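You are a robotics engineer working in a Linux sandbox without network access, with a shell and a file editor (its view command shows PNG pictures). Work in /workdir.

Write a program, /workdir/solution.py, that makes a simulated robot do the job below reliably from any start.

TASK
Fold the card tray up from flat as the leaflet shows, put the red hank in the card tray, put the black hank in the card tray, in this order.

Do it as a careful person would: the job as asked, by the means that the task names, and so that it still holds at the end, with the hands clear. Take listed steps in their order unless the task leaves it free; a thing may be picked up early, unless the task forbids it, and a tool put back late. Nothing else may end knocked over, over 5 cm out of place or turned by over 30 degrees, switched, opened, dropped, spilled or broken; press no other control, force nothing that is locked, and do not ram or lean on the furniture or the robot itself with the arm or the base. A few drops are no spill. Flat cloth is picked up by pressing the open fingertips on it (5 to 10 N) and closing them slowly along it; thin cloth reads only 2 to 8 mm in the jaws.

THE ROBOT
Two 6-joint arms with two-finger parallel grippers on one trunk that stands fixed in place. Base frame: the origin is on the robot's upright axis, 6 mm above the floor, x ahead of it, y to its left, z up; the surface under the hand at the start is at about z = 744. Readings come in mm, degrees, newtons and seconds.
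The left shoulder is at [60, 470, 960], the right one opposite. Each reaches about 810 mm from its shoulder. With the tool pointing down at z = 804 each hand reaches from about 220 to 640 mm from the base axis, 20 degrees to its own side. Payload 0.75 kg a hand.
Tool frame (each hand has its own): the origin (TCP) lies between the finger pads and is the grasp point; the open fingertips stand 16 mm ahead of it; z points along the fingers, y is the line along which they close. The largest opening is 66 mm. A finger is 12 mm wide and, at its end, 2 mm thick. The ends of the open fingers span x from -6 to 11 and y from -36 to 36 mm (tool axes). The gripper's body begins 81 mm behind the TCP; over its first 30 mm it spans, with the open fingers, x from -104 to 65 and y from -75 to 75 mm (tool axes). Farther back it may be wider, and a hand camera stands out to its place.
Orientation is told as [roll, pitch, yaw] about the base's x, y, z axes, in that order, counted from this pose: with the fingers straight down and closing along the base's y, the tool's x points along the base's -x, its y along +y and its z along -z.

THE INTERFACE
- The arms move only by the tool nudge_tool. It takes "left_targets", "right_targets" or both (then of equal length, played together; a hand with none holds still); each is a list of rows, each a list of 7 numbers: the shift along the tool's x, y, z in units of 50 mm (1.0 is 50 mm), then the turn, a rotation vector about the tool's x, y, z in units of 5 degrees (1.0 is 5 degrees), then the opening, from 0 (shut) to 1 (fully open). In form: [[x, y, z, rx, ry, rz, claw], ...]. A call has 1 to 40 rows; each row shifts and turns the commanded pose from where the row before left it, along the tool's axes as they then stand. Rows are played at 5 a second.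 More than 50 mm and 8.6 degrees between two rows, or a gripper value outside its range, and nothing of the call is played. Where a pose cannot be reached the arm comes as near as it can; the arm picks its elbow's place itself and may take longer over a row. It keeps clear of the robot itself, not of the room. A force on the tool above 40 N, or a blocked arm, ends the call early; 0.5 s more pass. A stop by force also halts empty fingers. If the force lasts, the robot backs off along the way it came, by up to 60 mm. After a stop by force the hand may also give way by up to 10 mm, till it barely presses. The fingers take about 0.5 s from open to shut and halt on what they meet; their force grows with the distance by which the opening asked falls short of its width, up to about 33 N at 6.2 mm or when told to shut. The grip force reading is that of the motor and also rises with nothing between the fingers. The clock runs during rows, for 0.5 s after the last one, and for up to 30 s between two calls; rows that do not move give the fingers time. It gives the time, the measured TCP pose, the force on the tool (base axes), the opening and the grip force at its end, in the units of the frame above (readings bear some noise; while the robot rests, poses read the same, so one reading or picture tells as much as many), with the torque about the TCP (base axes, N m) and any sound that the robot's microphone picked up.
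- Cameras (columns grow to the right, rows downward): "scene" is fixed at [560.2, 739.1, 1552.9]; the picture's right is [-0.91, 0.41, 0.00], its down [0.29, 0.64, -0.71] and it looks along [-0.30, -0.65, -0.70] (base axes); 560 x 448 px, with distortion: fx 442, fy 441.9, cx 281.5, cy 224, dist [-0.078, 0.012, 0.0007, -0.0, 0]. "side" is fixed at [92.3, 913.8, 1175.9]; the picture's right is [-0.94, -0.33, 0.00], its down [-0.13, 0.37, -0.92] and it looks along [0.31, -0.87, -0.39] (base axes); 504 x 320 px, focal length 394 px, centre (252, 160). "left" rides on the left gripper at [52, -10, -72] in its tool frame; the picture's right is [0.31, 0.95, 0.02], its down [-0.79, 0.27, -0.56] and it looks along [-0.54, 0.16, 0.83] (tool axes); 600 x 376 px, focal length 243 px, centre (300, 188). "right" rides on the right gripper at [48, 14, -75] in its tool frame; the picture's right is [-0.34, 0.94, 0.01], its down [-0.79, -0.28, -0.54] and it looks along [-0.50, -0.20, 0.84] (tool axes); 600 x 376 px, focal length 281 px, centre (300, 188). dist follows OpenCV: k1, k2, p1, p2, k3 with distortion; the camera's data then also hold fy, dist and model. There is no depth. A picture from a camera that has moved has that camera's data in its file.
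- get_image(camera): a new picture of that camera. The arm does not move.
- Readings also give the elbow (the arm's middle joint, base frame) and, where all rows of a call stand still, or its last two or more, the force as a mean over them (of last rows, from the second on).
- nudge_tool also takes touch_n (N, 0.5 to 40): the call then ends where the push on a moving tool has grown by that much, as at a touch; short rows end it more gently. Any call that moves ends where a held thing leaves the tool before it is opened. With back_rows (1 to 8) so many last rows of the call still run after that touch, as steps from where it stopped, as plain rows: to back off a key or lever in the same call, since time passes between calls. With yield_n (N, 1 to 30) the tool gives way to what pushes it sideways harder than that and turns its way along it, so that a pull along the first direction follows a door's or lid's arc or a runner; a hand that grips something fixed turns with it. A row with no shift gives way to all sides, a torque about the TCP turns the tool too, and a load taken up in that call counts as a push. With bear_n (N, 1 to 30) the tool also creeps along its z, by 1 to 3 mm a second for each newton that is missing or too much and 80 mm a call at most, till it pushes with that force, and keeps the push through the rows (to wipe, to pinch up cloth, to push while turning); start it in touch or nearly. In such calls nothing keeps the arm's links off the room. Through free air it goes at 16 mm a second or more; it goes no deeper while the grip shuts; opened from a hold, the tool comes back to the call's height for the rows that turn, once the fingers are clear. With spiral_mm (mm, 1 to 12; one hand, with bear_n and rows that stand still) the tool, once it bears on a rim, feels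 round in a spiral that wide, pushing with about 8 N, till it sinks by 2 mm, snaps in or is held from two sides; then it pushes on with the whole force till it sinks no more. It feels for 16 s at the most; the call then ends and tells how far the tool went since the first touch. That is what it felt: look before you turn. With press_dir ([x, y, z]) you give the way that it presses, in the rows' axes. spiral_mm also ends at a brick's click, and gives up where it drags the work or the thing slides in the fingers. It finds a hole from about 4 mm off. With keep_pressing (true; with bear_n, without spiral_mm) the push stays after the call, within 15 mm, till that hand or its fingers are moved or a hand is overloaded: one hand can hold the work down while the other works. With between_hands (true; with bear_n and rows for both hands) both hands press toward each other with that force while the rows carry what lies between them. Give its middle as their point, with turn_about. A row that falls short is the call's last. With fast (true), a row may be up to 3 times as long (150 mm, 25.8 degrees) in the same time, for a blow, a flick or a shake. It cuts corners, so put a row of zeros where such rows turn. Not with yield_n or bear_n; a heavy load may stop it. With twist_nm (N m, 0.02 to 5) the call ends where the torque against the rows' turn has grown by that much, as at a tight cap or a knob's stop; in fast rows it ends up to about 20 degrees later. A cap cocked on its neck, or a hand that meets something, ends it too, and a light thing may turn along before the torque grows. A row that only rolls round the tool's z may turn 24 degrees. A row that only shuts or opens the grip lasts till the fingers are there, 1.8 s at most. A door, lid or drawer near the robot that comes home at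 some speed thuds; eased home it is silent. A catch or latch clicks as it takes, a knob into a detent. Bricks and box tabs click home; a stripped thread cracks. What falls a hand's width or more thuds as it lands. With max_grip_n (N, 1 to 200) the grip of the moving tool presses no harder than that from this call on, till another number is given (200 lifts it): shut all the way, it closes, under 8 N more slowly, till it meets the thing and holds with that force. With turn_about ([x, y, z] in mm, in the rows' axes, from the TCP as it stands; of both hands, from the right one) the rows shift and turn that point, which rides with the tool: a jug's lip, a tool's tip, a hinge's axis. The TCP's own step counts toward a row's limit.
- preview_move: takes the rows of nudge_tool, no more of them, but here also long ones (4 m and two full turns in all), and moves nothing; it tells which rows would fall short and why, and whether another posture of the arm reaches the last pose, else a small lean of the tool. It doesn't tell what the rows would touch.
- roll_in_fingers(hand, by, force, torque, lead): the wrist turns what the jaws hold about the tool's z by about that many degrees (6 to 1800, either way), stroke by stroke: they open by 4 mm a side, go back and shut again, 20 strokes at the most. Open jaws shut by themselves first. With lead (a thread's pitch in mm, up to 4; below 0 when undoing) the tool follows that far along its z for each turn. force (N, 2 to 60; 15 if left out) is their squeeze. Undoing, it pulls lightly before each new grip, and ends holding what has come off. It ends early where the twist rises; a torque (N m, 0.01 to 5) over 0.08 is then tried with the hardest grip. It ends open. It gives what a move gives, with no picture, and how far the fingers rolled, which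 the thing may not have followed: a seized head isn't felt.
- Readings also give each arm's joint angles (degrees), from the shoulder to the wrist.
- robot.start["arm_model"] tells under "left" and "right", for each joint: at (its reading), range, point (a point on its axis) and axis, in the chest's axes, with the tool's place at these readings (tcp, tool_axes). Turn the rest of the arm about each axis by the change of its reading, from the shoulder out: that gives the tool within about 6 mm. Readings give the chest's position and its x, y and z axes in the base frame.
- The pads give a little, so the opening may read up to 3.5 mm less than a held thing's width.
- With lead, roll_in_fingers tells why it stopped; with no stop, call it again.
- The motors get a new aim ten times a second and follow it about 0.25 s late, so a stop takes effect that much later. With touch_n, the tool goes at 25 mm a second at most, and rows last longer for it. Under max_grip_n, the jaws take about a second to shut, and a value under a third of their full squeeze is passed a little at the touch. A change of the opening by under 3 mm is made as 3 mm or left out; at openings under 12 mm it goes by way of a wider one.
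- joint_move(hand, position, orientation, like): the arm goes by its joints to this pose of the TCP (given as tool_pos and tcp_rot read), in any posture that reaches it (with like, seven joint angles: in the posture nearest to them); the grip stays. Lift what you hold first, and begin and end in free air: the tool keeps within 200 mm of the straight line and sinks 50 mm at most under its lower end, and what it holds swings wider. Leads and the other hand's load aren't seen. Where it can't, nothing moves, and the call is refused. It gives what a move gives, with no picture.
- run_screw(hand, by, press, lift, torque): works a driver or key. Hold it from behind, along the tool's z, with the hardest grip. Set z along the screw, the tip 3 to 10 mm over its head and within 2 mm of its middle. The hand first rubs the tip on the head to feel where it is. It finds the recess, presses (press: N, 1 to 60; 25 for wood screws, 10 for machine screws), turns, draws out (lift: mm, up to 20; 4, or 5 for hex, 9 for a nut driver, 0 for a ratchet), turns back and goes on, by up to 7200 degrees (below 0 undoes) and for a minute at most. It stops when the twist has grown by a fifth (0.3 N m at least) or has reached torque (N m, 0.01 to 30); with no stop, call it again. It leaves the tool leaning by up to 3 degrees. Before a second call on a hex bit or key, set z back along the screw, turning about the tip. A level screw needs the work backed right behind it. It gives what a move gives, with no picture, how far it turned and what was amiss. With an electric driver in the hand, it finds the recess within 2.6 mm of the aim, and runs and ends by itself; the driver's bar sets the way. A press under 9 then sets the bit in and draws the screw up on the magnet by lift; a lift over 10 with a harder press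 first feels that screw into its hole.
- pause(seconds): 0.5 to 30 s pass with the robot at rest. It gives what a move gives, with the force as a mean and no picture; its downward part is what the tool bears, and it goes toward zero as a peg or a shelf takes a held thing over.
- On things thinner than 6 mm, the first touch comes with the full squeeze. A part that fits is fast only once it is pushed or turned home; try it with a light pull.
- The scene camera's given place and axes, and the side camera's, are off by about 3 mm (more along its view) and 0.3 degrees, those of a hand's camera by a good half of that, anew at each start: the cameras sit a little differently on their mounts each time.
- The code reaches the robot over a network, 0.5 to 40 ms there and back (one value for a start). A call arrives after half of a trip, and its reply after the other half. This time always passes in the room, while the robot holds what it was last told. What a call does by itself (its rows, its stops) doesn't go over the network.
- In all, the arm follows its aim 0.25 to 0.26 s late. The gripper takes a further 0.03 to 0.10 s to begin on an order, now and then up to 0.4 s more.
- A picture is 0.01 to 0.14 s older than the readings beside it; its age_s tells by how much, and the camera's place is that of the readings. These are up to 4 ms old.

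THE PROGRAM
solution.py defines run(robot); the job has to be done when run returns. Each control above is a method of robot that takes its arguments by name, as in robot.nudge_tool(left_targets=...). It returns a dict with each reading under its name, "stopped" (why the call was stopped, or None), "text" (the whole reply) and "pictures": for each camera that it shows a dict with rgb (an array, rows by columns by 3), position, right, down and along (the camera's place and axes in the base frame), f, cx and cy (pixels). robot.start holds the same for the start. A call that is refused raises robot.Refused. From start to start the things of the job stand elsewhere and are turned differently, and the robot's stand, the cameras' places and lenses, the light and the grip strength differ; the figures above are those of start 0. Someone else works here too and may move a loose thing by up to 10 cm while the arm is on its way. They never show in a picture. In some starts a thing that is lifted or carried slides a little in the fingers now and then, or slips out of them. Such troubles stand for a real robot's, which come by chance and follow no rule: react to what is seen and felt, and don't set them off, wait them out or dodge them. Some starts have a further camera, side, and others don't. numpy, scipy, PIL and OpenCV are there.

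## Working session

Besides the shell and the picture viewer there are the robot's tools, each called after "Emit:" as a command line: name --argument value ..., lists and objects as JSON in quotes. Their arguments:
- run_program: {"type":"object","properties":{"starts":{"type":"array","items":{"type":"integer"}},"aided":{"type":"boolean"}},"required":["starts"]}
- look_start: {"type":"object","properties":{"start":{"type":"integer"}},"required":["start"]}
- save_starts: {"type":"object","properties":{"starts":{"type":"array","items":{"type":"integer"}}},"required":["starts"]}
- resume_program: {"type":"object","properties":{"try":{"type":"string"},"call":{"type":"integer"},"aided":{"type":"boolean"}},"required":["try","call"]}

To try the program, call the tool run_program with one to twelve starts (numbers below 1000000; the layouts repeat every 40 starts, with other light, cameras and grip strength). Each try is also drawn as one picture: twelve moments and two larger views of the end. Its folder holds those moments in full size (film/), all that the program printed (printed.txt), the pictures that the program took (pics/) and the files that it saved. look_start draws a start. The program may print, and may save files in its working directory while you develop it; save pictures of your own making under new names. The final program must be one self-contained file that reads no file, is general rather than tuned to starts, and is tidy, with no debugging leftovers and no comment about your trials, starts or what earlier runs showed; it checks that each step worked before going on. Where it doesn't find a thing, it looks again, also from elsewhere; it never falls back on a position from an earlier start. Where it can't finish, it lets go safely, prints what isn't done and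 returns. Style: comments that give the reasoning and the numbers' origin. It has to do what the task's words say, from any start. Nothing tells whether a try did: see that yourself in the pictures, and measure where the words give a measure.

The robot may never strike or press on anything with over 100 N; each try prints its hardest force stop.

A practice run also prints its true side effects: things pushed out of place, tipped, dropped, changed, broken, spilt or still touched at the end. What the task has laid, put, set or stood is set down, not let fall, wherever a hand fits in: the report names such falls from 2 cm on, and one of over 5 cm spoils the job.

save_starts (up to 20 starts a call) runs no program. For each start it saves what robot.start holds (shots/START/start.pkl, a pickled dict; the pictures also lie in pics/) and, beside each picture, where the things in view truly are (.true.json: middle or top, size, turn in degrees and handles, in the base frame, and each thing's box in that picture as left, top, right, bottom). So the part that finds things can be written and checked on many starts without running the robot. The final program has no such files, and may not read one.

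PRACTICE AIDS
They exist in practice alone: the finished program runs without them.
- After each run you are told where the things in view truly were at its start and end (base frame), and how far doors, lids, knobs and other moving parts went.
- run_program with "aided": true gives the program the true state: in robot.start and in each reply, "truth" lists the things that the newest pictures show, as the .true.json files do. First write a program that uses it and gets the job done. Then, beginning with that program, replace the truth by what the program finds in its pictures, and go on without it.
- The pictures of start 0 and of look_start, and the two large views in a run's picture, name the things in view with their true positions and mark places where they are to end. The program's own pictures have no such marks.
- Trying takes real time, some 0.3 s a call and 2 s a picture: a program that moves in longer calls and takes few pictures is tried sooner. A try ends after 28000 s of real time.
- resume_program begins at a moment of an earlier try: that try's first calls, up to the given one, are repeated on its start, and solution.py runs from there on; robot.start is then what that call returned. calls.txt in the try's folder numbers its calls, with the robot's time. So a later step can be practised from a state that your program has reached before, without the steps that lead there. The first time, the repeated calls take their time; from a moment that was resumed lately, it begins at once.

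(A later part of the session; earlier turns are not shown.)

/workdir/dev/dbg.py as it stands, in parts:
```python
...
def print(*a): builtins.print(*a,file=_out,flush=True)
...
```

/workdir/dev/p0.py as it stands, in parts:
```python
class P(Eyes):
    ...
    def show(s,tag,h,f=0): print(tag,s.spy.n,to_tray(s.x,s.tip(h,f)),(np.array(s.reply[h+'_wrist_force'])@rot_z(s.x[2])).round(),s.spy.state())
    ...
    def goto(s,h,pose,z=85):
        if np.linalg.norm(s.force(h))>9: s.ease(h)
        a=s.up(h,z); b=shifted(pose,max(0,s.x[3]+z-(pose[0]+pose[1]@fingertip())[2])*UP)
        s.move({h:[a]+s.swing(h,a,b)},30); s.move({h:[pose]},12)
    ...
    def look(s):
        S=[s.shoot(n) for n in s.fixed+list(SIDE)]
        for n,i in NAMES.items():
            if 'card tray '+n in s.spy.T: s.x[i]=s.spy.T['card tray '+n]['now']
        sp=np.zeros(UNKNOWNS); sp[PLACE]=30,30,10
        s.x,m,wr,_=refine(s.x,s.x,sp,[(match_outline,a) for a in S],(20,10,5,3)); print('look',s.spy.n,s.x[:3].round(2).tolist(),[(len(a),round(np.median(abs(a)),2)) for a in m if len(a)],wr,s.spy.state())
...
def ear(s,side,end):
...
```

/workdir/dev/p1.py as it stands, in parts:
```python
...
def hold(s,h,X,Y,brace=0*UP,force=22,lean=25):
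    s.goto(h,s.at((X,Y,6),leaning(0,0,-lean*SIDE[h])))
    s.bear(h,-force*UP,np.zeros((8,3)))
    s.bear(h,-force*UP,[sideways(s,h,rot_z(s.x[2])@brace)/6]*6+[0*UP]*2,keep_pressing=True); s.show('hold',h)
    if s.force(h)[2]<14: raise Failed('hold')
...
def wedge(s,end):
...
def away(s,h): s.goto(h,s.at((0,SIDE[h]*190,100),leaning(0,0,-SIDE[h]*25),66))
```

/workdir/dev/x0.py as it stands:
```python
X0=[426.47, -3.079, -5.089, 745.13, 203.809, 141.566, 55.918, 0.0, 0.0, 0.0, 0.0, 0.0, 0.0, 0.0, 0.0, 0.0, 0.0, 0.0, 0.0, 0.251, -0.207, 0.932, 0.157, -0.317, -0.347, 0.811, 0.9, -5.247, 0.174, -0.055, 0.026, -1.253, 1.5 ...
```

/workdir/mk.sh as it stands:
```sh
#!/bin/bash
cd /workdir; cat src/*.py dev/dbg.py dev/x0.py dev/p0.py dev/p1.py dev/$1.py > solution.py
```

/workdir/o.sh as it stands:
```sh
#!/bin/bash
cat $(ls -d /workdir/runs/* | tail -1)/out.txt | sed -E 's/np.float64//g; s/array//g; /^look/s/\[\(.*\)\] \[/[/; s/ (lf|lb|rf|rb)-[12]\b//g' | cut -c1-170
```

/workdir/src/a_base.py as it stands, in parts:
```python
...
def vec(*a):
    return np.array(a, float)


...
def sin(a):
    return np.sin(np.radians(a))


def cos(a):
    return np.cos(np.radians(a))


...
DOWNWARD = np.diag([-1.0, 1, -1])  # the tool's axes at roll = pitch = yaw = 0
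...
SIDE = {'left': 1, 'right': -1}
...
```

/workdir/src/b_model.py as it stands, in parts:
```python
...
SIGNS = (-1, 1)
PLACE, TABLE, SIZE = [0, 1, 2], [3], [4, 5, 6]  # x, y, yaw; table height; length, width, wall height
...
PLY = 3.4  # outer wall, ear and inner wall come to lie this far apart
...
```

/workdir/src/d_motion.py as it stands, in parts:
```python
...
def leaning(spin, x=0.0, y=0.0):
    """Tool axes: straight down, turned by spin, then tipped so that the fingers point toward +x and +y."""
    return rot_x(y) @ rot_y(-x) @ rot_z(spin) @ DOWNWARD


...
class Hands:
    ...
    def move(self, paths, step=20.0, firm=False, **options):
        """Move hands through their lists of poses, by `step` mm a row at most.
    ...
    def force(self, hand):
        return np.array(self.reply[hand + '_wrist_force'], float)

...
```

Emit:
resume_program --try "042_start0" --call 141 --aided true

```text
start 0: the program ran to its end; ended at 505 s after 140 calls; force stops 0; side effects: none; picture: runs/043_start0/film.png
truly, at the start (base frame, mm): card tray middle [456.0, -8.0, 746.0], turned -98.0 degrees; red hank middle [319.0, 414.0, 756.0], turned -129.0 degrees; card tray inside top [460.0, -9.0, 747.0], turned -98.0 degrees; black hank middle [429.0, -391.0, 756.0], turned -161.0 degrees; card tray left front ear middle [376.0, 134.0, 746.0], turned to 0.0 degrees (shut 90.0, open 0.0); card tray left inner wall middle [482.0, 181.0, 746.0], turned to 0.0 degrees (shut 90.0, open 0.0); card tray left wall top middle [478.0, 151.0, 746.0], turned to 0.0 degrees (shut 90.0, open 0.0); card tray left outer wall middle [473.0, 120.0, 746.0], turned to 0.0 degrees (shut 90.0, open 0.0); card tray front wall middle [357.0, 5.0, 746.0],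 turned to 0.0 degrees (shut 90.0, open 0.0); card tray right front ear middle [340.0, -124.0, 746.0], turned to 0.0 degrees (shut 90.0, open 0.0); card tray left back ear middle [571.0, 108.0, 746.0], turned to 0.0 degrees (shut 90.0, open 0.0); card tray right outer wall middle [438.0, -137.0, 746.0], turned to 0.0 degrees (shut 90.0, open 0.0); card tray right wall top middle [434.0, -168.0, 746.0], turned to 0.0 degrees (shut 90.0, open 0.0); card tray right inner wall middle [430.0, -198.0, 746.0], turned to 0.0 degrees (shut 90.0, open 0.0); card tray back wall middle [555.0, -22.0, 746.0], turned to 0.0 degrees (shut 90.0, open 0.0); card tray right back ear middle [536.0, -151.0, 746.0], turned to 0.0 degrees (shut 90.0, open 0.0)
truly, at the end (base frame, mm): card tray middle [330.0, 19.0, 746.0], turned -65.0 degrees; red hank middle [319.0, 414.0, 756.0], turned -129.0 degrees; card tray inside top [334.0, 21.0, 747.0], turned -65.0 degrees; black hank middle [429.0, -391.0, 756.0], turned -161.0 degrees; card tray front wall middle [262.0, -13.0, 774.0], turned to 83.6 degrees (shut 90.0, open 0.0); card tray left front ear middle [203.0, 103.0, 772.0], turned to -8.2 degrees (shut 90.0, open 0.0); card tray right front ear middle [336.0, -105.0, 775.0], turned to 58.5 degrees (shut 90.0, open 0.0); card tray left wall top middle [261.0, 164.0, 746.0], turned to 0.1 degrees (shut 90.0, open 0.0); card tray left inner wall middle [248.0, 192.0, 747.0], turned to -0.0 degrees (shut 90.0, open 0.0); card tray left outer wall middle [275.0, 136.0, 746.0], turned to 0.5 degrees (shut 90.0, open 0.0); card tray left back ear middle [343.0, 169.0, 772.0], turned to -0.9 degrees (shut 90.0, open 0.0); card tray right outer wall middle [386.0, -98.0, 746.0], turned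 to 0.1 degrees (shut 90.0, open 0.0); card tray right wall top middle [399.0, -126.0, 746.0], turned to 0.1 degrees (shut 90.0, open 0.0); card tray back wall middle [399.0, 51.0, 774.0], turned to 82.0 degrees (shut 90.0, open 0.0); card tray right back ear middle [455.0, -66.0, 772.0], turned to -1.1 degrees (shut 90.0, open 0.0); card tray right inner wall middle [412.0, -154.0, 746.0], turned to -0.0 degrees (shut 90.0, open 0.0)
truly, parts that move: card tray left front ear turns from 90 (shut) to 0 (open) degrees: 0 at the start, -20.1 to 0 on the way, -8.2 at the end; card tray left inner wall turns from 90 (shut) to 0 (open) degrees: 0 at the start, 0 to 0 on the way, -0 at the end; card tray left wall top turns from 90 (shut) to 0 (open) degrees: 0 at the start, 0 to 0.2 on the way, 0.1 at the end; card tray left outer wall turns from 90 (shut) to 0 (open) degrees: 0 at the start, 0 to 0.5 on the way, 0.5 at the end; card tray front wall turns from 90 (shut) to 0 (open) degrees: 0 at the start, 0 to 143.4 on the way, 83.6 at the end; card tray right front ear turns from 90 (shut) to 0 (open) degrees: 0 at the start, -20.1 to 110.4 on the way, 58.5 at the end; card tray left back ear turns from 90 (shut) to 0 (open) degrees: 0 at the start, -8.4 to 0.2 on the way, -0.9 at the end; card tray right outer wall turns from 90 (shut) to 0 (open) degrees: 0 at the start, 0 to 0.7 on the way, 0.1 at the end
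```

```bash
cd /workdir && bash o.sh | grep -v '^45 \|^120 \|^135 '
```

```text
hold 6 [-19.7 -40.    2.1] [-11.   2.  22.] F84 lf-8 rf-8 | 387,0,746 y-1 t0
down 9 [132.7 -70.3   1.7] [ 8.  3. -0.] F84 lf-8 rf-8 | 387,0,746 y-1 t0
load 11 [128.7 -69.8   1.7] [ 9. -1.  1.] F84 lf-8 rf-8 | 387,0,746 y-1 t0
press 12 [128.4 -69.7   1.8] [14.  2. -2.] F84 lf-8 rf-8 | 387,0,746 y-1 t0
('up', 8, (55.7)) 13 [127.6 -69.5   9.8] [14.  3. -4.] F84 B8 lf-8 rf-8 | 387,0,746 y-1 t0
('up', 17, (56.0)) 14 [126.1 -69.8  17.9] [15.  4. -4.] F84 B16 lf-8 rf-8 | 387,0,746 y-1 t0
('up', 37, (30.5)) 15 [ 97.  -55.7  20. ] [ 7.  4. -2.] F84 B2 lf-8 rf-8 | 387,0,746 y-1 t0
free 16 [106.2 -56.8  31.2] [-4. -2.  0.] F84 B2 lf-8 rf-8 | 387,0,746 y-1 t0
look 20 [386.72, 1.78, -0.27] [3, 0, 10, 2] F84 B2 lf-8 rf-8 | 387,0,746 y-1 t0
down 23 [130.5 -71.7   1.6] [ 8.  3. -1.] F84 B2 lf-8 rf-8 | 387,0,746 y-1 t0
load 25 [127.5 -70.5   1.6] [ 9. -1.  0.] F84 B2 lf-8 rf-8 | 387,0,746 y-1 t0
press 26 [127.2 -70.5   1.7] [13.  2. -1.] F84 B2 lf-8 rf-8 | 387,0,746 y-1 t0
('up', 12, (56.1)) 27 [126.1 -70.4  11.7] [14.  3. -4.] F84 B12 lf-8 rf-8 | 387,0,746 y-1 t0
('up', 20, (55.8)) 28 [123.7 -70.6  19.2] [14.  5. -4.] F84 B20 lf-8 rf-8 | 387,0,746 y-1 t0
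('up', 32, (56.4)) 29 [119.2 -70.7  29.7] [15.  3. -2.] F84 B32 lf-8 rf-8 | 387,0,746 y-1 t0
back 31 [124.1 -70.4  19.3] [ 1. -5.  2.] F84 B20 lf-8 rf-8 | 387,0,746 y-1 t0
eased 32 [134.1 -79.1  16.7] [-5. -3.  1.] F84 B16 lf-8 rf-8 | 387,0,746 y-1 t0
free 33 [145.5 -81.5  14.3] [-4. -3.  0.] F84 B16 lf-8 rf-8 | 387,0,746 y-1 t0
look 37 [387.5, 1.85, -0.17] [3, 0, 11, 0] F84 B16 lf-8 rf-8 | 387,0,746 y-1 t0
down 40 [127.8 -72.1   1.7] [ 7.  3. -1.] F84 B16 lf-8 rf-8 | 388,0,746 y-1 t0
load 42 [125.9 -72.2   1.9] [9. 2. 2.] F84 B16 lf-8 rf-8 | 388,0,746 y-1 t0
press 43 [124.5 -72.1   1.8] [7. 1. 0.] F84 B16 lf-8 rf-8 | 388,0,746 y-1 t0
('up', 26, (54.2)) 44 [119.4 -72.1  10.4] [11.  3. -4.] F84 B25 lf-8 rf-8 | 388,0,746 y-1 t0
('up', 33, (54.5)) 45 [116.5 -72.3  15.9] [11.  6. -4.] F84 B32 lf-8 rf-8 | 388,0,746 y-1 t0
('up', 42, (54.8)) 46 [111.1 -72.3  23.4] [12.  4. -2.] F84 B42 lf-8 rf-8 | 388,0,746 y-1 t0
('up', 50, (54.5)) 47 [105.6 -72.9  28.4] [10.  6. -2.] F84 B49 lf-8 rf-8 | 388,0,746 y-1 t0
('up', 59, (53.8)) 48 [ 98.7 -73.3  32.5] [11.  3. -1.] F84 B58 lf-8 rf-8 | 388,0,746 y-1 t0
back 50 [114.1 -72.1  15.6] [-3. -3.  2.] F84 B36 lf-8 rf-8 | 388,0,746 y-1 t0
eased 51 [116.  -70.6  15. ] [-5. -3.  2.] F84 B33 lf-8 rf-8 | 388,0,746 y-1 t0
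free 52 [122.7 -69.1  17.5] [-6. -2.  2.] F84 B31 lf-8 rf-8 | 388,0,746 y-1 t0
look 56 [388.14, 2.35, -0.19] [3, 0, 8, 0] F84 B31 lf-8 rf-8 | 388,0,746 y-1 t0
hold 61 [ 4.5 33.8  2. ] [-5. -0. 22.] F84 B31 lf-8 rf-8 | 388,0,746 y-1 t0
80 64 [ 84.3 -46.5  40.3] [ 9.  7. -3.] F84 B76 lf-8 rf-8 | 388,-1,746 y-1 t0
(100, ([ 1.6,  0.9, -1. , -1.2,  2. ,  2. ])) 65 [ 69.6 -48.2  41.4] [ 8.  5. -1.] F84 B93 lf-8 rf-8 | 388,-1,746 y-1 t0
(120, ([ 2.5,  1. , -1. , -1.3,  2. ,  2. ])) 66 [ 55.1 -48.4  38.1] [8. 1. 2.] F84 B116 lf-8 rf-8 | 388,-1,746 y-1 t0
(135, ([ 3.3,  1. , -1. , -1.3,  2. ,  2. ])) 67 [ 44.1 -48.5  31.3] [10.  1.  1.] F84 B134 lf-8 rf-8 | 388,-1,746 y-1 t0
(141, ([ 3.9,  1. , -1. , -1.2,  2. ,  2. ])) 68 [ 43.2 -45.8  30.2] [ 3. -8.  6.] F84 B136 lf-8 lb-3 rf-8 rb-3 | 388,-1,746 y-1 t0
(142, ([ 4.4,  1. , -1. , -1. ,  2. ,  1.9])) 69 [ 42.2 -44.3  29.8] [ 5. -6.  4.] F84 B138 lf-8 lb-6 rf-8 rb-6 | 388,-1,746 y-1 t0
held 70 [ 42.2 -44.3  29.8] [ 5. -6.  4.] F84 B139 lf-8 lb-8 rf-8 rb-8 | 388,0,746 y-1 t0
off 71 [ 50.9 -16.3  60.9] [-1.  0. -2.] F84 B84 lf-8 rf-8 | 388,0,746 y-1 t0
look 78 [387.36, 1.24, -0.62] [43, 0, 1, 5] F84 B82 lf-8 rf-8 | 388,0,746 y-1 t0
[387.359, 1.242, -0.618, 745.13, 203.809, 141.566, 55.918, 83.7, 82.4, -8.2, -8.2, -1.3, -1.3, 0.0, 0.1, -0.0, 0.0, 0.1, -0.0]
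145 84 [-47.3 -64.1  14. ] [-2. -4.  2.] F87 B82 lf-8 rf110 | 345,32,746 y21 t0
off 86 [ -35.6 -102.4   80.7] [ 1. -0. -3.] F84 B82 lf-8 rf58 | 344,38,746 y21 t0
145 92 [ 45.1 -64.1  13.1] [-4. -5.  1.] F84 B82 lf-8 rf58 | 344,38,746 y21 t0
off 94 [  32.7 -102.8   81.8] [ 0.  1. -2.] F84 B82 lf-8 rf58 | 344,38,746 y21 t0
look 100 [374.02, 37.37, 9.01] [181, 182, 80, 53] F84 B82 lf-8 rf58 | 344,38,746 y21 t0
145 106 [-46.8  64.   13.4] [0. 2. 1.] F84 B82 lf-8 rf58 | 344,38,746 y21 t0
off 108 [-34.5 102.7  83.4] [ 0.  0. -3.] F84 B82 lf-8 rf58 | 344,38,746 y21 t0
145 114 [46.3 64.  13.1] [-2.  4.  0.] F84 B82 lf-8 rf58 | 331,21,746 y24 t0
off 116 [ 31.5 104.3  81.7] [ 0. -0. -3.] F84 B82 lf-8 rf58 | 330,21,746 y24 t0
look 122 [329.5, 22.53, 24.64] [35, 0, 3, 0] F84 B82 lf-8 rf58 | 330,21,746 y24 t0
[329.497, 22.53, 24.638, 745.13, 203.809, 141.566, 55.918, 84.2, 82.4, 58.5, -8.2, -1.1, -0.9, 0.3, 0.1, -0.0, 0.0, 0.1, -0.0]
   >> 123 ["left hand out of reach, approached as far as the arm can: row 10 (row 10: the arm would meet the robot's body; short by 9.0 mm and 2.0 degrees)"]
   >> 124 ["left hand out of reach, approached as far as the arm can: row 1 (row 1: the arm would meet the robot's body; short by 18.0 mm and 2.0 degrees)"]
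('pinch', 1.9) 127 [-76.1 -37.1  30.4] [-3. -2.  1.] F84 B82 lf-8 rf58 | 329,20,747 y24 t0
rolled 128 [-58.5 -35.   70. ] [-3. -2.  0.] F85 B82 lf-8 rf58 | 334,25,766 y25 t16
   >> 129 ["left hand out of reach, approached as far as the arm can: row 1 (row 1: the arm would meet the robot's body; short by 8.0 mm and 2.0 degrees)"]
under 129 [-45.2 182.1  72.4] [ 0. -3. -2.] F85 B82 lf-8 rf58 | 333,25,766 y25 t16
down 131 [-75.3 -37.1  29.3] [ 1.  0. 12.] F83 B82 lf-8 rf58 | 329,22,746 y25 t0
   >> 132 ["left hand out of reach, approached as far as the arm can: row 1 (row 1: the arm would meet the robot's body; short by 9.0 mm and 2.0 degrees)"]
up 132 [-45.2 182.1  72.4] [ 2. -3. -2.] F83 B82 lf-8 rf58 | 329,22,746 y25 t0
   >> 134 ["left hand out of reach, approached as far as the arm can: row 12 (row 12: the arm would meet the robot's body; short by 7.0 mm and 0.0 degrees)"]
out 134 [-33.7 169.9  68.8] [-1. -0.  2.] F83 B82 lf-8 rf58 | 329,22,746 y25 t0
off 136 [-80.1 -38.2  68.2] [ 1.  1. -2.] F84 B82 lf-8 rf58 | 330,19,746 y25 t0
look 140 [329.78, 19.22, 25.91] [7, 29, 18, 12] F84 B82 lf-8 rf58 | 330,19,746 y25 t0
[329.776, 19.22, 25.905, 745.13, 203.809, 141.566, 55.918, 83.6, 82.0, 58.5, -8.2, -1.1, -0.9, 0.1, 0.1, -0.0, 0.5, 0.1, -0.0]
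```

```bash
cd /workdir
cat > dev/x12.py <<'E'
def go(spy):
    e=P(spy,X0); e.x[:19]=[387.359, 1.242, -0.618, 745.13, 203.809, 141.566, 55.918, 83.7, 82.4, -8.2, -8.2, -1.3, -1.3, 0.0, 0.1, -0.0, 0.0, 0.1, -0.0]
    for end in (-1,1):
        h,o=('left','right')[::end]; away(e,h); e.hold(o,0,-end*30,force=20)
        for side in SIGNS: ear(e,side,end)
        away(e,h); e.look()
    print(np.round(e.x,3).tolist()[:19])
    wedge(e,1); e.hold('right',0,-30); e.look()
    print(np.round(e.x,3).tolist()[:19])
E
bash mk.sh x12
```

```text
(no output)
```

Emit:
resume_program --try "043_start0" --call 219 --aided true

```text
start 0: the program ran to its end; ended at 559 s after 81 calls; force stops 0; side effects: lead tray is still touched; picture: runs/044_start0/film.png
truly, at the start (base frame, mm): card tray middle [456.0, -8.0, 746.0], turned -98.0 degrees; red hank middle [319.0, 414.0, 756.0], turned -129.0 degrees; card tray inside top [460.0, -9.0, 747.0], turned -98.0 degrees; black hank middle [429.0, -391.0, 756.0], turned -161.0 degrees; card tray left front ear middle [376.0, 134.0, 746.0], turned to 0.0 degrees (shut 90.0, open 0.0); card tray left inner wall middle [482.0, 181.0, 746.0], turned to 0.0 degrees (shut 90.0, open 0.0); card tray left wall top middle [478.0, 151.0, 746.0], turned to 0.0 degrees (shut 90.0, open 0.0); card tray left outer wall middle [473.0, 120.0, 746.0], turned to 0.0 degrees (shut 90.0, open 0.0); card tray front wall middle [357.0, 5.0, 746.0], turned to 0.0 degrees (shut 90.0, open 0.0); card tray right front ear middle [340.0, -124.0, 746.0], turned to 0.0 degrees (shut 90.0, open 0.0); card tray left back ear middle [571.0, 108.0, 746.0], turned to 0.0 degrees (shut 90.0, open 0.0); card tray right outer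 wall middle [438.0, -137.0, 746.0], turned to 0.0 degrees (shut 90.0, open 0.0); card tray right wall top middle [434.0, -168.0, 746.0], turned to 0.0 degrees (shut 90.0, open 0.0); card tray right inner wall middle [430.0, -198.0, 746.0], turned to 0.0 degrees (shut 90.0, open 0.0); card tray back wall middle [555.0, -22.0, 746.0], turned to 0.0 degrees (shut 90.0, open 0.0); card tray right back ear middle [536.0, -151.0, 746.0], turned to 0.0 degrees (shut 90.0, open 0.0)
truly, at the end (base frame, mm): card tray middle [389.0, -5.0, 746.0], turned -92.0 degrees; red hank middle [319.0, 414.0, 756.0], turned -129.0 degrees; card tray inside top [393.0, -5.0, 747.0], turned -92.0 degrees; black hank middle [429.0, -391.0, 756.0], turned -161.0 degrees; card tray back wall middle [467.0, -7.0, 773.0], turned to 78.1 degrees (shut 90.0, open 0.0); card tray left inner wall middle [393.0, 163.0, 807.0], turned to 1.4 degrees (shut 90.0, open 0.0); card tray front wall middle [314.0, -3.0, 774.0], turned to 84.6 degrees (shut 90.0, open 0.0); card tray right back ear middle [432.0, -109.0, 778.0], turned to 82.4 degrees (shut 90.0, open 0.0); card tray right front ear middle [342.0, -112.0, 775.0], turned to 72.1 degrees (shut 90.0, open 0.0); card tray right outer wall middle [385.0, -135.0, 746.0], turned to 0.3 degrees (shut 90.0, open 0.0); card tray left wall top middle [393.0, 141.0, 785.0], turned to 1.3 degrees (shut 90.0, open 0.0); card tray left front ear middle [349.0, 99.0, 775.0], turned to 80.7 degrees (shut 90.0, open 0.0); card tray left outer wall middle [392.0, 117.0, 764.0], turned to 41.6 degrees (shut 90.0, open 0.0); card tray left back ear middle [438.0, 95.0, 779.0], turned to 83.6 degrees (shut 90.0, open 0.0); card tray right inner wall middle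 [384.0, -197.0, 746.0], turned to -0.0 degrees (shut 90.0, open 0.0); leaflet middle [734.0, -10.0, 877.0], turned -93.0 degrees
truly, parts that move: card tray left front ear turns from 90 (shut) to 0 (open) degrees: 0 at the start, -8.2 to 127.4 on the way, 80.7 at the end; card tray left inner wall turns from 90 (shut) to 0 (open) degrees: 0 at the start, 0 to 5.8 on the way, 1.4 at the end; card tray left wall top turns from 90 (shut) to 0 (open) degrees: 0 at the start, 0 to 6.8 on the way, 1.3 at the end; card tray left outer wall turns from 90 (shut) to 0 (open) degrees: 0 at the start, 0 to 83.4 on the way, 41.6 at the end; card tray front wall turns from 90 (shut) to 0 (open) degrees: 0 at the start, 0 to 86.1 on the way, 84.6 at the end; card tray right front ear turns from 90 (shut) to 0 (open) degrees: 0 at the start, -8.2 to 127.9 on the way, 72.1 at the end; card tray left back ear turns from 90 (shut) to 0 (open) degrees: 0 at the start, -8.4 to 143.3 on the way, 83.6 at the end; card tray right outer wall turns from 90 (shut) to 0 (open) degrees: 0 at the start, 0 to 0.7 on the way, 0.3 at the end
```

```bash
cd /workdir && bash o.sh | grep -v '^45 \|^120 \|^135 '
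```

```text
hold 6 [-1.5 32.8  2. ] [-1.  3. 19.] F84 B82 lf-8 rf-8 | 388,0,746 y-1 t0
145 12 [-31.6 -72.7  14. ] [ 4. -6. -2.] F83 B82 lf-8 rf123 | 388,-1,746 y-1 t0
off 14 [-48.9 -91.3  82.3] [ 0.  1. -3.] F80 B82 lf-8 rf72 | 388,-1,746 y-1 t0
145 20 [ 44.  -62.5  11.7] [-3. -2.  0.] F80 B81 lf-8 rf72 rb142 | 387,-2,746 y-2 t0
off 22 [  34.6 -104.3   82.5] [-0. -1. -1.] F80 B77 lf-8 rf72 rb83 | 387,-2,746 y-2 t0
look 28 [386.31, -0.84, -1.65] [11, 0, 8, 2] F80 B77 lf-8 rf72 rb83 | 387,-2,746 y-2 t0
hold 35 [  1.6 -29.8   2. ] [-1. -1. 20.] F80 B77 lf-8 rf72 rb83 | 387,-2,746 y-2 t0
145 41 [-33.1  74.9  13.5] [10. -4.  0.] F84 B77 lf119 rf72 rb83 | 387,-2,746 y-2 t0
off 43 [-47.9  88.5  82.8] [ 1. -1. -2.] F80 B77 lf68 rf72 rb83 | 387,-2,746 y-2 t0
145 49 [44.7 62.  11.6] [-1.  0.  0.] F80 B82 lf68 lb143 rf72 rb82 | 387,-1,746 y-1 t0
off 51 [ 34.6 104.8  83.3] [ 2.  0. -3.] F80 B78 lf68 lb84 rf72 rb82 | 387,-1,746 y-1 t0
look 57 [386.26, 1.21, -0.68] [32, 1, 1, 6] F80 B78 lf68 lb84 rf72 rb82 | 387,-1,746 y-1 t0
[386.258, 1.206, -0.681, 745.13, 203.809, 141.566, 55.918, 79.7, 78.1, 72.2, 67.7, 82.5, 83.7, 0.0, 0.1, -0.0, 0.1, 0.1, -0.0]
('pinch', 1.9) 63 [-74.3 -34.3  32.1] [-2. -2.  1.] F85 B78 lf68 lb84 rf72 rb82 | 386,-1,746 y0 t0
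rolled 64 [-59.4 -35.6  70.5] [-3. -4.  0.] F86 B78 lf68 lb84 rf72 rb82 | 390,-2,765 y0 t16
under 65 [-41.5 200.6   9.6] [-2.  1.  1.] F86 B78 lf68 lb84 rf72 rb82 | 390,-2,766 y0 t16
down 67 [-73.  -34.8  32. ] [ 3.  6. 10.] F84 B78 lf68 lb84 rf72 rb82 Lo8 Lt4 Li3 | 389,-3,746 y-2 t0
up 68 [-28.  102.9  93.5] [-3.  3.  1.] F83 B78 lf88 lb88 rf72 rb82 Lo83 Lt7 Li6 | 390,-4,746 y-2 t0
out 70 [-37.7 202.4  95.4] [ 2. -1. -2.] F83 B78 lf80 lb84 rf72 rb82 Lo44 | 390,-4,746 y-2 t0
off 73 [-84.2 -37.1  66.8] [ 1.  0. -3.] F85 B78 lf81 lb84 rf72 rb82 Lo42 | 389,-5,746 y-2 t0
hold 77 [  2.  -28.8   2.1] [-1. -0. 23.] F85 B78 lf81 lb84 rf72 rb82 Lo42 | 389,-5,746 y-2 t0
look 81 [387.96, -4.08, -1.4] [19, 13, 3, 2] F85 B78 lf81 lb84 rf72 rb82 Lo42 | 389,-5,746 y-2 t0
[387.962, -4.08, -1.396, 745.13, 203.809, 141.566, 55.918, 84.6, 78.1, 72.1, 80.7, 82.4, 83.6, 0.3, 0.1, -0.0, 41.6, 1.3, 1.4]
```

```bash
cd /workdir && bash o.sh | grep '^45 \|^120 \|^135 \|^145 ' | cut -c1-80; sed -n '229,232p;258,261p' runs/044_start0/calls.txt | cut -c1-250
```

```text
45 9 [ -44.7 -124.6   18.4] [-3. -3.  1.] F84 B82 lf-8 rf44 | 388,-1,746 y-1 t0
120 10 [-30.6 -78.6  15. ] [-3. -4.  1.] F84 B82 lf-8 rf114 | 388,-1,746 y-1 t0
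135 11 [-37.2 -69.5  14.2] [-2. -6.  2.] F83 B82 lf-8 rf128 | 388,-1,746 y-1 t0
145 12 [-31.6 -72.7  14. ] [ 4. -6. -2.] F83 B82 lf-8 rf123 | 388,-1,746 y-1 t0
45 17 [  46.1 -132.3   14.1] [ 4.  1. -2.] F80 B82 lf-8 rf72 rb39 | 388,-1,746 y
120 18 [ 32.6 -77.1  17.2] [-4. -5.  2.] F80 B79 lf-8 rf72 rb115 | 388,-1,746 y-
135 19 [ 39.3 -66.2  13. ] [-4. -5.  2.] F80 B79 lf-8 rf72 rb130 | 388,-1,746 y-
145 20 [ 44.  -62.5  11.7] [-3. -2.  0.] F80 B81 lf-8 rf72 rb142 | 387,-2,746 y-
45 38 [-45.8 127.2  16.7] [-3.  4.  1.] F84 B77 lf41 rf72 rb83 | 387,-2,746 y-2 
120 39 [-30.2  80.3  14.5] [-2.  4.  1.] F84 B77 lf111 rf72 rb83 | 387,-2,746 y-
135 40 [-37.8  69.5  13.9] [-1.  6.  3.] F83 B77 lf127 rf72 rb83 | 387,-2,746 y-
145 41 [-33.1  74.9  13.5] [10. -4.  0.] F84 B77 lf119 rf72 rb83 | 387,-2,746 y-
45 46 [ 47.3 133.6  13.1] [ 4. -2. -2.] F80 B79 lf68 lb36 rf72 rb83 | 387,-2,746
120 47 [32.4 75.7 17.3] [-3.  4.  0.] F80 B77 lf68 lb116 rf72 rb83 | 388,-2,746 
135 48 [38.7 66.2 13.6] [-4.  5.  1.] F80 B79 lf68 lb133 rf72 rb82 | 387,-1,746 
145 49 [44.7 62.  11.6] [-1.  0.  0.] F80 B82 lf68 lb143 rf72 rb82 | 387,-1,746 
229 388.6 s nudge_tool
230 389.7 s nudge_tool
231 391.4 s nudge_tool
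232 396.9 s pause
258 462.2 s nudge_tool
259 463.5 s nudge_tool
260 464.7 s nudge_tool
261 470.2 s pause
```

```bash
cd /workdir
cat > dev/p2.py <<'E'
def upright(s,h,side):
    L,W,H=s.x[SIZE]; e=SIDE[h]; R=leaning(e*90,0,-e*15); n=vec(side,0,0); f=int(np.sign(R[:,1]@n))
    at=lambda o,z:s.at((side*(W/2+1.5+o),e*45,z),R,30,f)
    s.goto(h,at(20,H-12),2*H+10); s.move({h:[at(0,H-12)]},5); s.show('upright',h,f); s.spy.pause(seconds=2); s.move({h:[at(14,H-12),at(14,H+20)]},5); s.show('off',h,f)
def fold_end(s,end):
    h,o=('left','right')[::end]; L,W,H=s.x[SIZE]
    def at(p,lean=30,gap=60):
        return s.at((0,end*(L/2-p[0]),p[1]),leaning(0,0,-end*lean),gap,-end)
    d=lambda a:vec(-cos(a),sin(a))
    def lead(Lo,th,r=42): return vec(0,1.5)+H*d(Lo)+2*PLY*d((Lo+90+th)/2)+r*d(90+th)+2*d(th)
    def both(Lo,th,r):
        a=lead(Lo,th,r); b=min(H-14,a[1])*d(Lo)+1.5*d(Lo-90); v=a-b
        return at(a,np.degrees(np.arctan2(v[1],v[0])),np.linalg.norm(v))
    s.goto(h,at((-2*H,H+5)),2*H+10)
    s.move({h:[at(lead(a,a-85)) for a in (45,60,75,88)]+[at(lead(91,t)) for t in(20,45)]},10); s.show('45',h,-end)
    s.move({h:[at(lead(89,65,41))]},6); s.show('65',h,-end)
    for p in ((85,80,38),(85,95,34),(85,110,30),(86,125,28),(88,145,28),(90,165,30)):
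        s.move({h:[both(*p)]},6); s.show((p,lead(*p)),h,-end)
        if np.linalg.norm(s.force(h))>28: return
    mid=lambda z,gap:s.at((0,end*(L/2-PLY),z),DOWNWARD,gap)
    for p in ((H-30,10),(H-30,0),(H-30,0),(H-30,16),(12,16),(12,0),(12,0),(12,24),(H+20,24)):
        s.move({h:[mid(*p)]},8); s.show((np.array(p),s.reply[h+'_finger_gap']),h)
E
cat > dev/x13.py <<'E'
def go(spy):
    e=P(spy,X0); e.x[:19]=[387.962, -4.08, -1.396, 745.13, 203.809, 141.566, 55.918, 84.6, 78.1, 72.1, 80.7, 82.4, 83.6, 0.3, 0.1, -0.0, 41.6, 1.3, 1.4]
    upright(e,'left',1); fold_end(e,1); e.look()
    print(np.round(e.x,3).tolist()[:19])
E
sed -i 's#dev/p1.py#dev/p1.py dev/p2.py#' mk.sh; bash mk.sh x13
```

```text
(no output)
```

Emit:
resume_program --try "044_start0" --call 300 --aided true

```text
start 0: the program ran to its end; ended at 596 s after 19 calls; force stops 1, the hardest at 47 N; side effects: lead tray is still touched; lead tray left side is still touched; lead tray left inner is still touched; picture: runs/045_start0/film.png
truly, at the start (base frame, mm): card tray middle [456.0, -8.0, 746.0], turned -98.0 degrees; red hank middle [319.0, 414.0, 756.0], turned -129.0 degrees; card tray inside top [460.0, -9.0, 747.0], turned -98.0 degrees; black hank middle [429.0, -391.0, 756.0], turned -161.0 degrees; card tray left front ear middle [376.0, 134.0, 746.0], turned to 0.0 degrees (shut 90.0, open 0.0); card tray left inner wall middle [482.0, 181.0, 746.0], turned to 0.0 degrees (shut 90.0, open 0.0); card tray left wall top middle [478.0, 151.0, 746.0], turned to 0.0 degrees (shut 90.0, open 0.0); card tray left outer wall middle [473.0, 120.0, 746.0], turned to 0.0 degrees (shut 90.0, open 0.0); card tray front wall middle [357.0, 5.0, 746.0], turned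 to 0.0 degrees (shut 90.0, open 0.0); card tray right front ear middle [340.0, -124.0, 746.0], turned to 0.0 degrees (shut 90.0, open 0.0); card tray left back ear middle [571.0, 108.0, 746.0], turned to 0.0 degrees (shut 90.0, open 0.0); card tray right outer wall middle [438.0, -137.0, 746.0], turned to 0.0 degrees (shut 90.0, open 0.0); card tray right wall top middle [434.0, -168.0, 746.0], turned to 0.0 degrees (shut 90.0, open 0.0); card tray right inner wall middle [430.0, -198.0, 746.0], turned to 0.0 degrees (shut 90.0, open 0.0); card tray back wall middle [555.0, -22.0, 746.0], turned to 0.0 degrees (shut 90.0, open 0.0); card tray right back ear middle [536.0, -151.0, 746.0], turned to 0.0 degrees (shut 90.0, open 0.0)
truly, at the end (base frame, mm): card tray middle [389.0, -5.0, 746.0], turned -92.0 degrees; red hank middle [319.0, 414.0, 756.0], turned -129.0 degrees; card tray inside top [393.0, -5.0, 747.0], turned -92.0 degrees; black hank middle [429.0, -391.0, 756.0], turned -161.0 degrees; card tray left wall top middle [392.0, 94.0, 801.0], turned to 96.5 degrees (shut 90.0, open 0.0); card tray left inner wall middle [392.0, 81.0, 775.0], turned to 63.9 degrees (shut 90.0, open 0.0); card tray left outer wall middle [392.0, 97.0, 774.0], turned to 88.9 degrees (shut 90.0, open 0.0); card tray left back ear middle [433.0, 92.0, 775.0], turned to 89.5 degrees (shut 90.0, open 0.0); card tray left front ear middle [350.0, 94.0, 775.0], turned to 89.5 degrees (shut 90.0, open 0.0); card tray back wall middle [463.0, -7.0, 774.0], turned to 86.1 degrees (shut 90.0, open 0.0); card tray right back ear middle [428.0, -109.0, 775.0], turned to 82.4 degrees (shut 90.0, open 0.0); card tray front wall middle [316.0, -3.0, 774.0], turned to 86.2 degrees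 (shut 90.0, open 0.0); card tray right front ear middle [343.0, -112.0, 774.0], turned to 72.1 degrees (shut 90.0, open 0.0); card tray right outer wall middle [386.0, -135.0, 746.0], turned to 0.3 degrees (shut 90.0, open 0.0); card tray right wall top middle [385.0, -166.0, 746.0], turned to 0.1 degrees (shut 90.0, open 0.0); card tray right inner wall middle [384.0, -197.0, 746.0], turned to -0.0 degrees (shut 90.0, open 0.0)
truly, parts that move: card tray left front ear turns from 90 (shut) to 0 (open) degrees: 0 at the start, -8.2 to 127.4 on the way, 89.5 at the end; card tray left inner wall turns from 90 (shut) to 0 (open) degrees: 0 at the start, 0 to 63.9 on the way, 63.9 at the end; card tray left wall top turns from 90 (shut) to 0 (open) degrees: 0 at the start, 0 to 98.5 on the way, 96.5 at the end; card tray left outer wall turns from 90 (shut) to 0 (open) degrees: 0 at the start, 0 to 90.9 on the way, 88.9 at the end; card tray front wall turns from 90 (shut) to 0 (open) degrees: 0 at the start, 0 to 86.2 on the way, 86.2 at the end; card tray right front ear turns from 90 (shut) to 0 (open) degrees: 0 at the start, -8.2 to 127.9 on the way, 72.1 at the end; card tray left back ear turns from 90 (shut) to 0 (open) degrees: 0 at the start, -1.3 to 143.3 on the way, 89.5 at the end; card tray right outer wall turns from 90 (shut) to 0 (open) degrees: 0 at the start, 0 to 0.7 on the way, 0.3 at the end
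```

```bash
cd /workdir && bash o.sh
```

```text
upright 3 [74.8 47.1 41.2] [ 6. -5. -0.] F84 B88 lf81 lb85 rf72 rb82 Lo42 | 389,-5,746 y-2 t0
off 5 [83.  41.9 75.4] [ 1. -2. -2.] F84 B83 lf81 lb84 rf72 rb82 Lo42 | 389,-5,746 y-2 t0
45 8 [ 5.1 73.8 94.5] [-3.  4.  2.] F81 B82 lf92 lb93 rf72 rb82 Lo91 Lt25 Li14 | 389,-5,746 y-2 t0
65 9 [ 5.1 63.7 85.3] [-2.  3.  3.] F81 B82 lf93 lb93 rf72 rb82 Lo91 Lt41 Li14 | 389,-5,746 y-2 t0
((85, 80, 38), ([36.3, 71.2])) 10 [-2.  64.3 72.1] [2. 0. 5.] F81 B82 lf94 lb93 rf72 rb82 Lo91 Lt57 Li13 | 389,-5,746 y-2 t0
((85, 95, 34), ([34., 61.])) 11 [-2.4 63.5 60.5] [-2.  1.  4.] F83 B83 lf96 lb95 rf72 rb82 Lo91 Lt73 Li13 | 389,-5,746 y-2 t0
((85, 110, 30), ([29.4, 53. ])) 12 [-2.5 68.9 55.1] [-3.  1.  5.] F84 B84 lf95 lb95 rf72 rb82 Lo90 Lt83 Li14 | 389,-5,746 y-2 t0
((86, 125, 28), ([26.1, 46.2])) 13 [-2.2 74.3 46.9] [-3.  1.  6.] F86 B86 lf90 lb90 rf72 rb82 Lo88 Lt98 Li17 | 389,-5,746 y-2 t0
((88, 145, 28), ([22.2, 37.8])) 14 [ 0.1 78.9 37.2] [-3.  1.  5.] F86 B86 lf90 lb90 rf72 rb82 Lo88 Lt98 Li42 | 389,-5,746 y-2 t0
((90, 165, 30), ([16.4, 29.8])) 15 [ 1.8 85.5 34. ] [-5.  1. 11.] F86 B86 lf90 lb90 rf72 rb82 Lo89 Lt98 Li62 | 389,-5,746 y-2 t0
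(([25.9, 10. ]), 16.2) 16 [ 2.2 94.5 33.5] [-5.  2. 27.] F86 B86 lf90 lb90 rf72 rb82 Lo89 Lt97 Li63 | 389,-5,746 y-2 t0
(([25.9,  0. ]), 16.2) 17 [ 2.2 94.5 33.4] [-9.  6. 26.] F86 B86 lf90 lb90 rf72 rb82 Lo89 Lt97 Li64 | 389,-5,746 y-2 t0
(([25.9,  0. ]), 16.2) 18 [ 2.2 94.6 33.3] [-9.  5. 31.] F86 B86 lf90 lb90 rf72 rb82 Lo89 Lt97 Li64 | 389,-5,746 y-2 t0
   >> 19 ['stopped in row 2 (left hand): the force on the tool passed its limit at 47 N (the readings are from after the stop); the commanded pose is now the measured one
Traceback (most recent call last):
  File "solution.py", line 625, in run
    try: go(spy)
         ~~^^^^^
  File "solution.py", line 829, in go
    upright(e,'left',1); fold_end(e,1); e.look()
                         ~~~~~~~~^^^^^
  File "solution.py", line 826, in fold_end
    s.move({h:[mid(*p)]},8); s.show((np.(p),s.reply[h+'_finger_gap']),h)
    ~~~~~~^^^^^^^^^^^^^^^^^
  File "solution.py", line 641, in move
    r=Hands.move(s,paths,step,**k)
  File "solution.py", line 500, in move
    stopped = self.send(commands, **options)
  File "solution.py", line 637, in send
    if r and 'force on the tool passed' in r: raise Failed(r)
                                              ^^^^^^^^^^^^^^^
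<run_path>.Failed: stopped in row 2 (left hand): the force on the tool passed its limit at 47 N (the readings are from after the stop); the commanded pose is now the meas
```

```bash
cd /workdir
python3 - <<'E'
s=open('dev/p2.py').read()
s=s.replace("def fold_end(s,end):","def fold_end(s,end,skip=0):")
a=s.index("    s.goto(h,at((-2*H")
s=s[:a]+'''    if not skip:
        s.goto(h,at((-2*H,H+5)),2*H+10)
        s.move({h:[at(lead(a,a-85)) for a in (45,60,75,88)]+[at(lead(91,t)) for t in(20,45)]},10); s.show('45',h,-end)
        s.move({h:[at(lead(89,65,41))]},6); s.show('65',h,-end)
    for p in ((85,80,38),(85,95,34),(85,110,30),(86,125,28),(88,145,30),(89,150,H-12))[skip:]:
        s.move({h:[both(*p)]},6); s.show((p,lead(*p)),h,-end)
        if np.linalg.norm(s.force(h))>28: return
    mid=lambda z,gap:s.at((0,end*(L/2-max(PLY,gap/2-1.5)),z),DOWNWARD,gap)
    for p in ((20,24),(22,19),(24,14),(25,10),(25,0),(25,0)):
        s.move({h:[mid(*p)]},1); s.show((np.array(p),s.reply[h+'_finger_gap'],s.reply[h+'_grasp_force']),h)
    mid=lambda z,gap:s.at((0,end*(L/2-PLY),z),DOWNWARD,gap)
    for p in ((25,16),(25,30),(H+20,30)):
        s.move({h:[mid(*p)]},8); s.show((np.array(p),s.reply[h+'_finger_gap']),h)
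'''
open('dev/p2.py','w').write(s)
E
sed -i "s/upright(e,'left',1); fold_end(e,1)/fold_end(e,1,5)/" dev/x13.py; bash mk.sh x13
```

```text
(no output)
```

Emit:
resume_program --try "045_start0" --call 314 --aided true

```text
start 0: the program ran to its end; ended at 607 s after 14 calls; force stops 0; side effects: lead tray is still touched; picture: runs/046_start0/film.png
truly, at the start (base frame, mm): card tray middle [456.0, -8.0, 746.0], turned -98.0 degrees; red hank middle [319.0, 414.0, 756.0], turned -129.0 degrees; card tray inside top [460.0, -9.0, 747.0], turned -98.0 degrees; black hank middle [429.0, -391.0, 756.0], turned -161.0 degrees; card tray left front ear middle [376.0, 134.0, 746.0], turned to 0.0 degrees (shut 90.0, open 0.0); card tray left inner wall middle [482.0, 181.0, 746.0], turned to 0.0 degrees (shut 90.0, open 0.0); card tray left wall top middle [478.0, 151.0, 746.0], turned to 0.0 degrees (shut 90.0, open 0.0); card tray left outer wall middle [473.0, 120.0, 746.0], turned to 0.0 degrees (shut 90.0, open 0.0); card tray front wall middle [357.0, 5.0, 746.0], turned to 0.0 degrees (shut 90.0, open 0.0); card tray right front ear middle [340.0, -124.0, 746.0], turned to 0.0 degrees (shut 90.0, open 0.0); card tray left back ear middle [571.0, 108.0, 746.0], turned to 0.0 degrees (shut 90.0, open 0.0); card tray right outer wall middle [438.0, -137.0, 746.0], turned to 0.0 degrees (shut 90.0, open 0.0); card tray right wall top middle [434.0, -168.0, 746.0], turned to 0.0 degrees (shut 90.0, open 0.0); card tray right inner wall middle [430.0, -198.0, 746.0], turned to 0.0 degrees (shut 90.0, open 0.0); card tray back wall middle [555.0, -22.0, 746.0], turned to 0.0 degrees (shut 90.0, open 0.0); card tray right back ear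 middle [536.0, -151.0, 746.0], turned to 0.0 degrees (shut 90.0, open 0.0)
truly, at the end (base frame, mm): card tray middle [390.0, -4.0, 746.0], turned -92.0 degrees; red hank middle [319.0, 414.0, 756.0], turned -129.0 degrees; card tray inside top [394.0, -4.0, 747.0], turned -92.0 degrees; black hank middle [429.0, -391.0, 756.0], turned -161.0 degrees; card tray left inner wall middle [394.0, 104.0, 802.0], turned to 60.0 degrees (shut 90.0, open 0.0); card tray left wall top middle [395.0, 131.0, 792.0], turned to 55.3 degrees (shut 90.0, open 0.0); card tray left outer wall middle [394.0, 115.0, 768.0], turned to 50.7 degrees (shut 90.0, open 0.0); card tray left back ear middle [437.0, 96.0, 776.0], turned to 83.7 degrees (shut 90.0, open 0.0); card tray left front ear middle [352.0, 99.0, 775.0], turned to 83.5 degrees (shut 90.0, open 0.0); card tray back wall middle [466.0, -7.0, 774.0], turned to 82.9 degrees (shut 90.0, open 0.0); card tray right back ear middle [430.0, -108.0, 776.0], turned to 82.4 degrees (shut 90.0, open 0.0); card tray front wall middle [316.0, -2.0, 774.0], turned to 85.1 degrees (shut 90.0, open 0.0); card tray right front ear middle [343.0, -111.0, 775.0], turned to 72.1 degrees (shut 90.0, open 0.0); card tray right outer wall middle [386.0, -134.0, 746.0], turned to 0.5 degrees (shut 90.0, open 0.0); card tray right inner wall middle [384.0, -196.0, 747.0], turned to -0.0 degrees (shut 90.0, open 0.0); leaflet middle [734.0, -10.0, 877.0], turned -93.0 degrees
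truly, parts that move: card tray left front ear turns from 90 (shut) to 0 (open) degrees: 0 at the start, 0 to 95.7 on the way, 83.5 at the end; card tray left inner wall turns from 90 (shut) to 0 (open) degrees: 0 at the start, 0 to 110.7 on the way, 60 at the end; card tray left wall top turns from 90 (shut) to 0 (open) degrees: 0 at the start, 0 to 98.5 on the way, 55.3 at the end; card tray left outer wall turns from 90 (shut) to 0 (open) degrees: 0 at the start, 0 to 90.9 on the way, 50.7 at the end; card tray front wall turns from 90 (shut) to 0 (open) degrees: 0 at the start, 0 to 86.1 on the way, 85.1 at the end; card tray right front ear turns from 90 (shut) to 0 (open) degrees: 0 at the start, 0 to 72.1 on the way, 72.1 at the end; card tray left back ear turns from 90 (shut) to 0 (open) degrees: 0 at the start, 0 to 95.4 on the way, 83.7 at the end; card tray right outer wall turns from 90 (shut) to 0 (open) degrees: 0 at the start, 0 to 0.6 on the way, 0.5 at the end
```

```bash
cd /workdir && bash o.sh
```

```text
((89, 150, (43.918)), ([29.3, 22.2])) 1 [ 1.4 76.9 14.4] [-3.  1.  3.] F86 B86 lf90 lb90 rf72 rb82 Lo89 Lt98 Li60 | 389,-5,746 y-2 t0
(([20, 24]), 24.3, 3.4) 2 [-0.6 91.2 16.2] [ 6. -7.  0.] F86 B86 lf90 lb90 rf72 rb82 Lo89 Lt98 Li62 | 389,-5,746 y-2 t0
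(([22, 19]), 20.5, 9.2) 3 [-0.6 92.8 16.9] [ 7. -9. -5.] F86 B86 lf90 lb90 rf72 rb82 Lo89 Lt86 Li78 | 389,-5,746 y-1 t0
(([24, 14]), 14.9, 3.6) 4 [-3.7 96.6 24. ] [ 4. -7. -6.] F86 B86 lf90 lb90 rf72 rb82 Lo89 Lt74 Li98 | 388,-5,746 y-1 t0
(([25, 10]), 11.6, 9.3) 5 [-4.7 97.5 25.6] [-1. -5. -5.] F86 B86 lf90 lb90 rf72 rb82 Lo90 Lt70 Li105 | 388,-4,746 y-1 t0
(([25,  0]), 8.4, 33.2) 6 [-1.8 98.7 27.4] [ 0. -5. -8.] F86 B85 lf90 lb90 rf72 rb82 Lo90 Lt70 Li110 | 390,-4,747 y-2 t0
(([25,  0]), 8.1, 32.7) 7 [-0.8 98.7 27.6] [-2. -1. -8.] F86 B85 lf90 lb90 rf72 rb82 Lo90 Lt69 Li111 | 390,-4,747 y-2 t1
(([25, 16]), 16.5) 8 [ 3.5 99.1 27.6] [-1. -2. -1.] F86 B85 lf90 lb90 rf72 rb82 Lo89 Lt72 Li102 | 390,-4,746 y-2 t0
(([25, 30]), 30.8) 9 [  8.  104.2  24.6] [ 5. -4. -1.] F86 B85 lf90 lb90 rf72 rb82 Lo89 Lt75 Li96 | 390,-4,746 y-2 t0
(([75.9, 30. ]), 30.5) 10 [ 0.4 99.7 73.8] [-0. -0. -2.] F85 B83 lf84 lb84 rf72 rb82 Lo51 Lt55 Li60 | 390,-4,746 y-2 t0
look 14 [388.96, -4.95, -1.43] [0, 1, 0, 1] F85 B83 lf84 lb84 rf72 rb82 Lo51 Lt55 Li60 | 390,-4,746 y-2 t0
[388.961, -4.949, -1.432, 745.13, 203.809, 141.566, 55.918, 85.1, 82.9, 72.1, 83.5, 82.4, 83.7, 0.5, 0.1, -0.0, 50.7, 55.3, 60.0]
```

```bash
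cd /workdir && cat > dev/x14.py <<'E'
def go(spy):
    s=P(spy,X0); s.x[:19]=[387.962, -4.08, -1.396, 745.13, 203.809, 141.566, 55.918, 84.6, 78.1, 72.1, 80.7, 82.4, 83.6, 0.3, 0.1, -0.0, 41.6, 1.3, 1.4]
    end=1; h='left'; L,W,H=s.x[SIZE]; s.gap[h]=0
    mid=lambda z,gap:s.at((0,end*(L/2-PLY),z),DOWNWARD,gap)
    for p in ((25,0),(21,0),(17,0),(13,0)):
        s.move({h:[mid(*p)]},1,max_grip_n=8); s.show((np.array(p),s.reply[h+'_finger_gap'],s.reply[h+'_grasp_force']),h)
    for p in ((13,0),(13,0),(13,16),(15,30),(H+20,30)):
        s.move({h:[mid(*p)]},8,max_grip_n=200); s.show((np.array(p),s.reply[h+'_finger_gap']),h)
    print({k:v for k,v in s.reply.items() if k not in('truth','text','pictures')}.keys())
    s.look()
E
bash mk.sh x14
```

```text
(no output)
```

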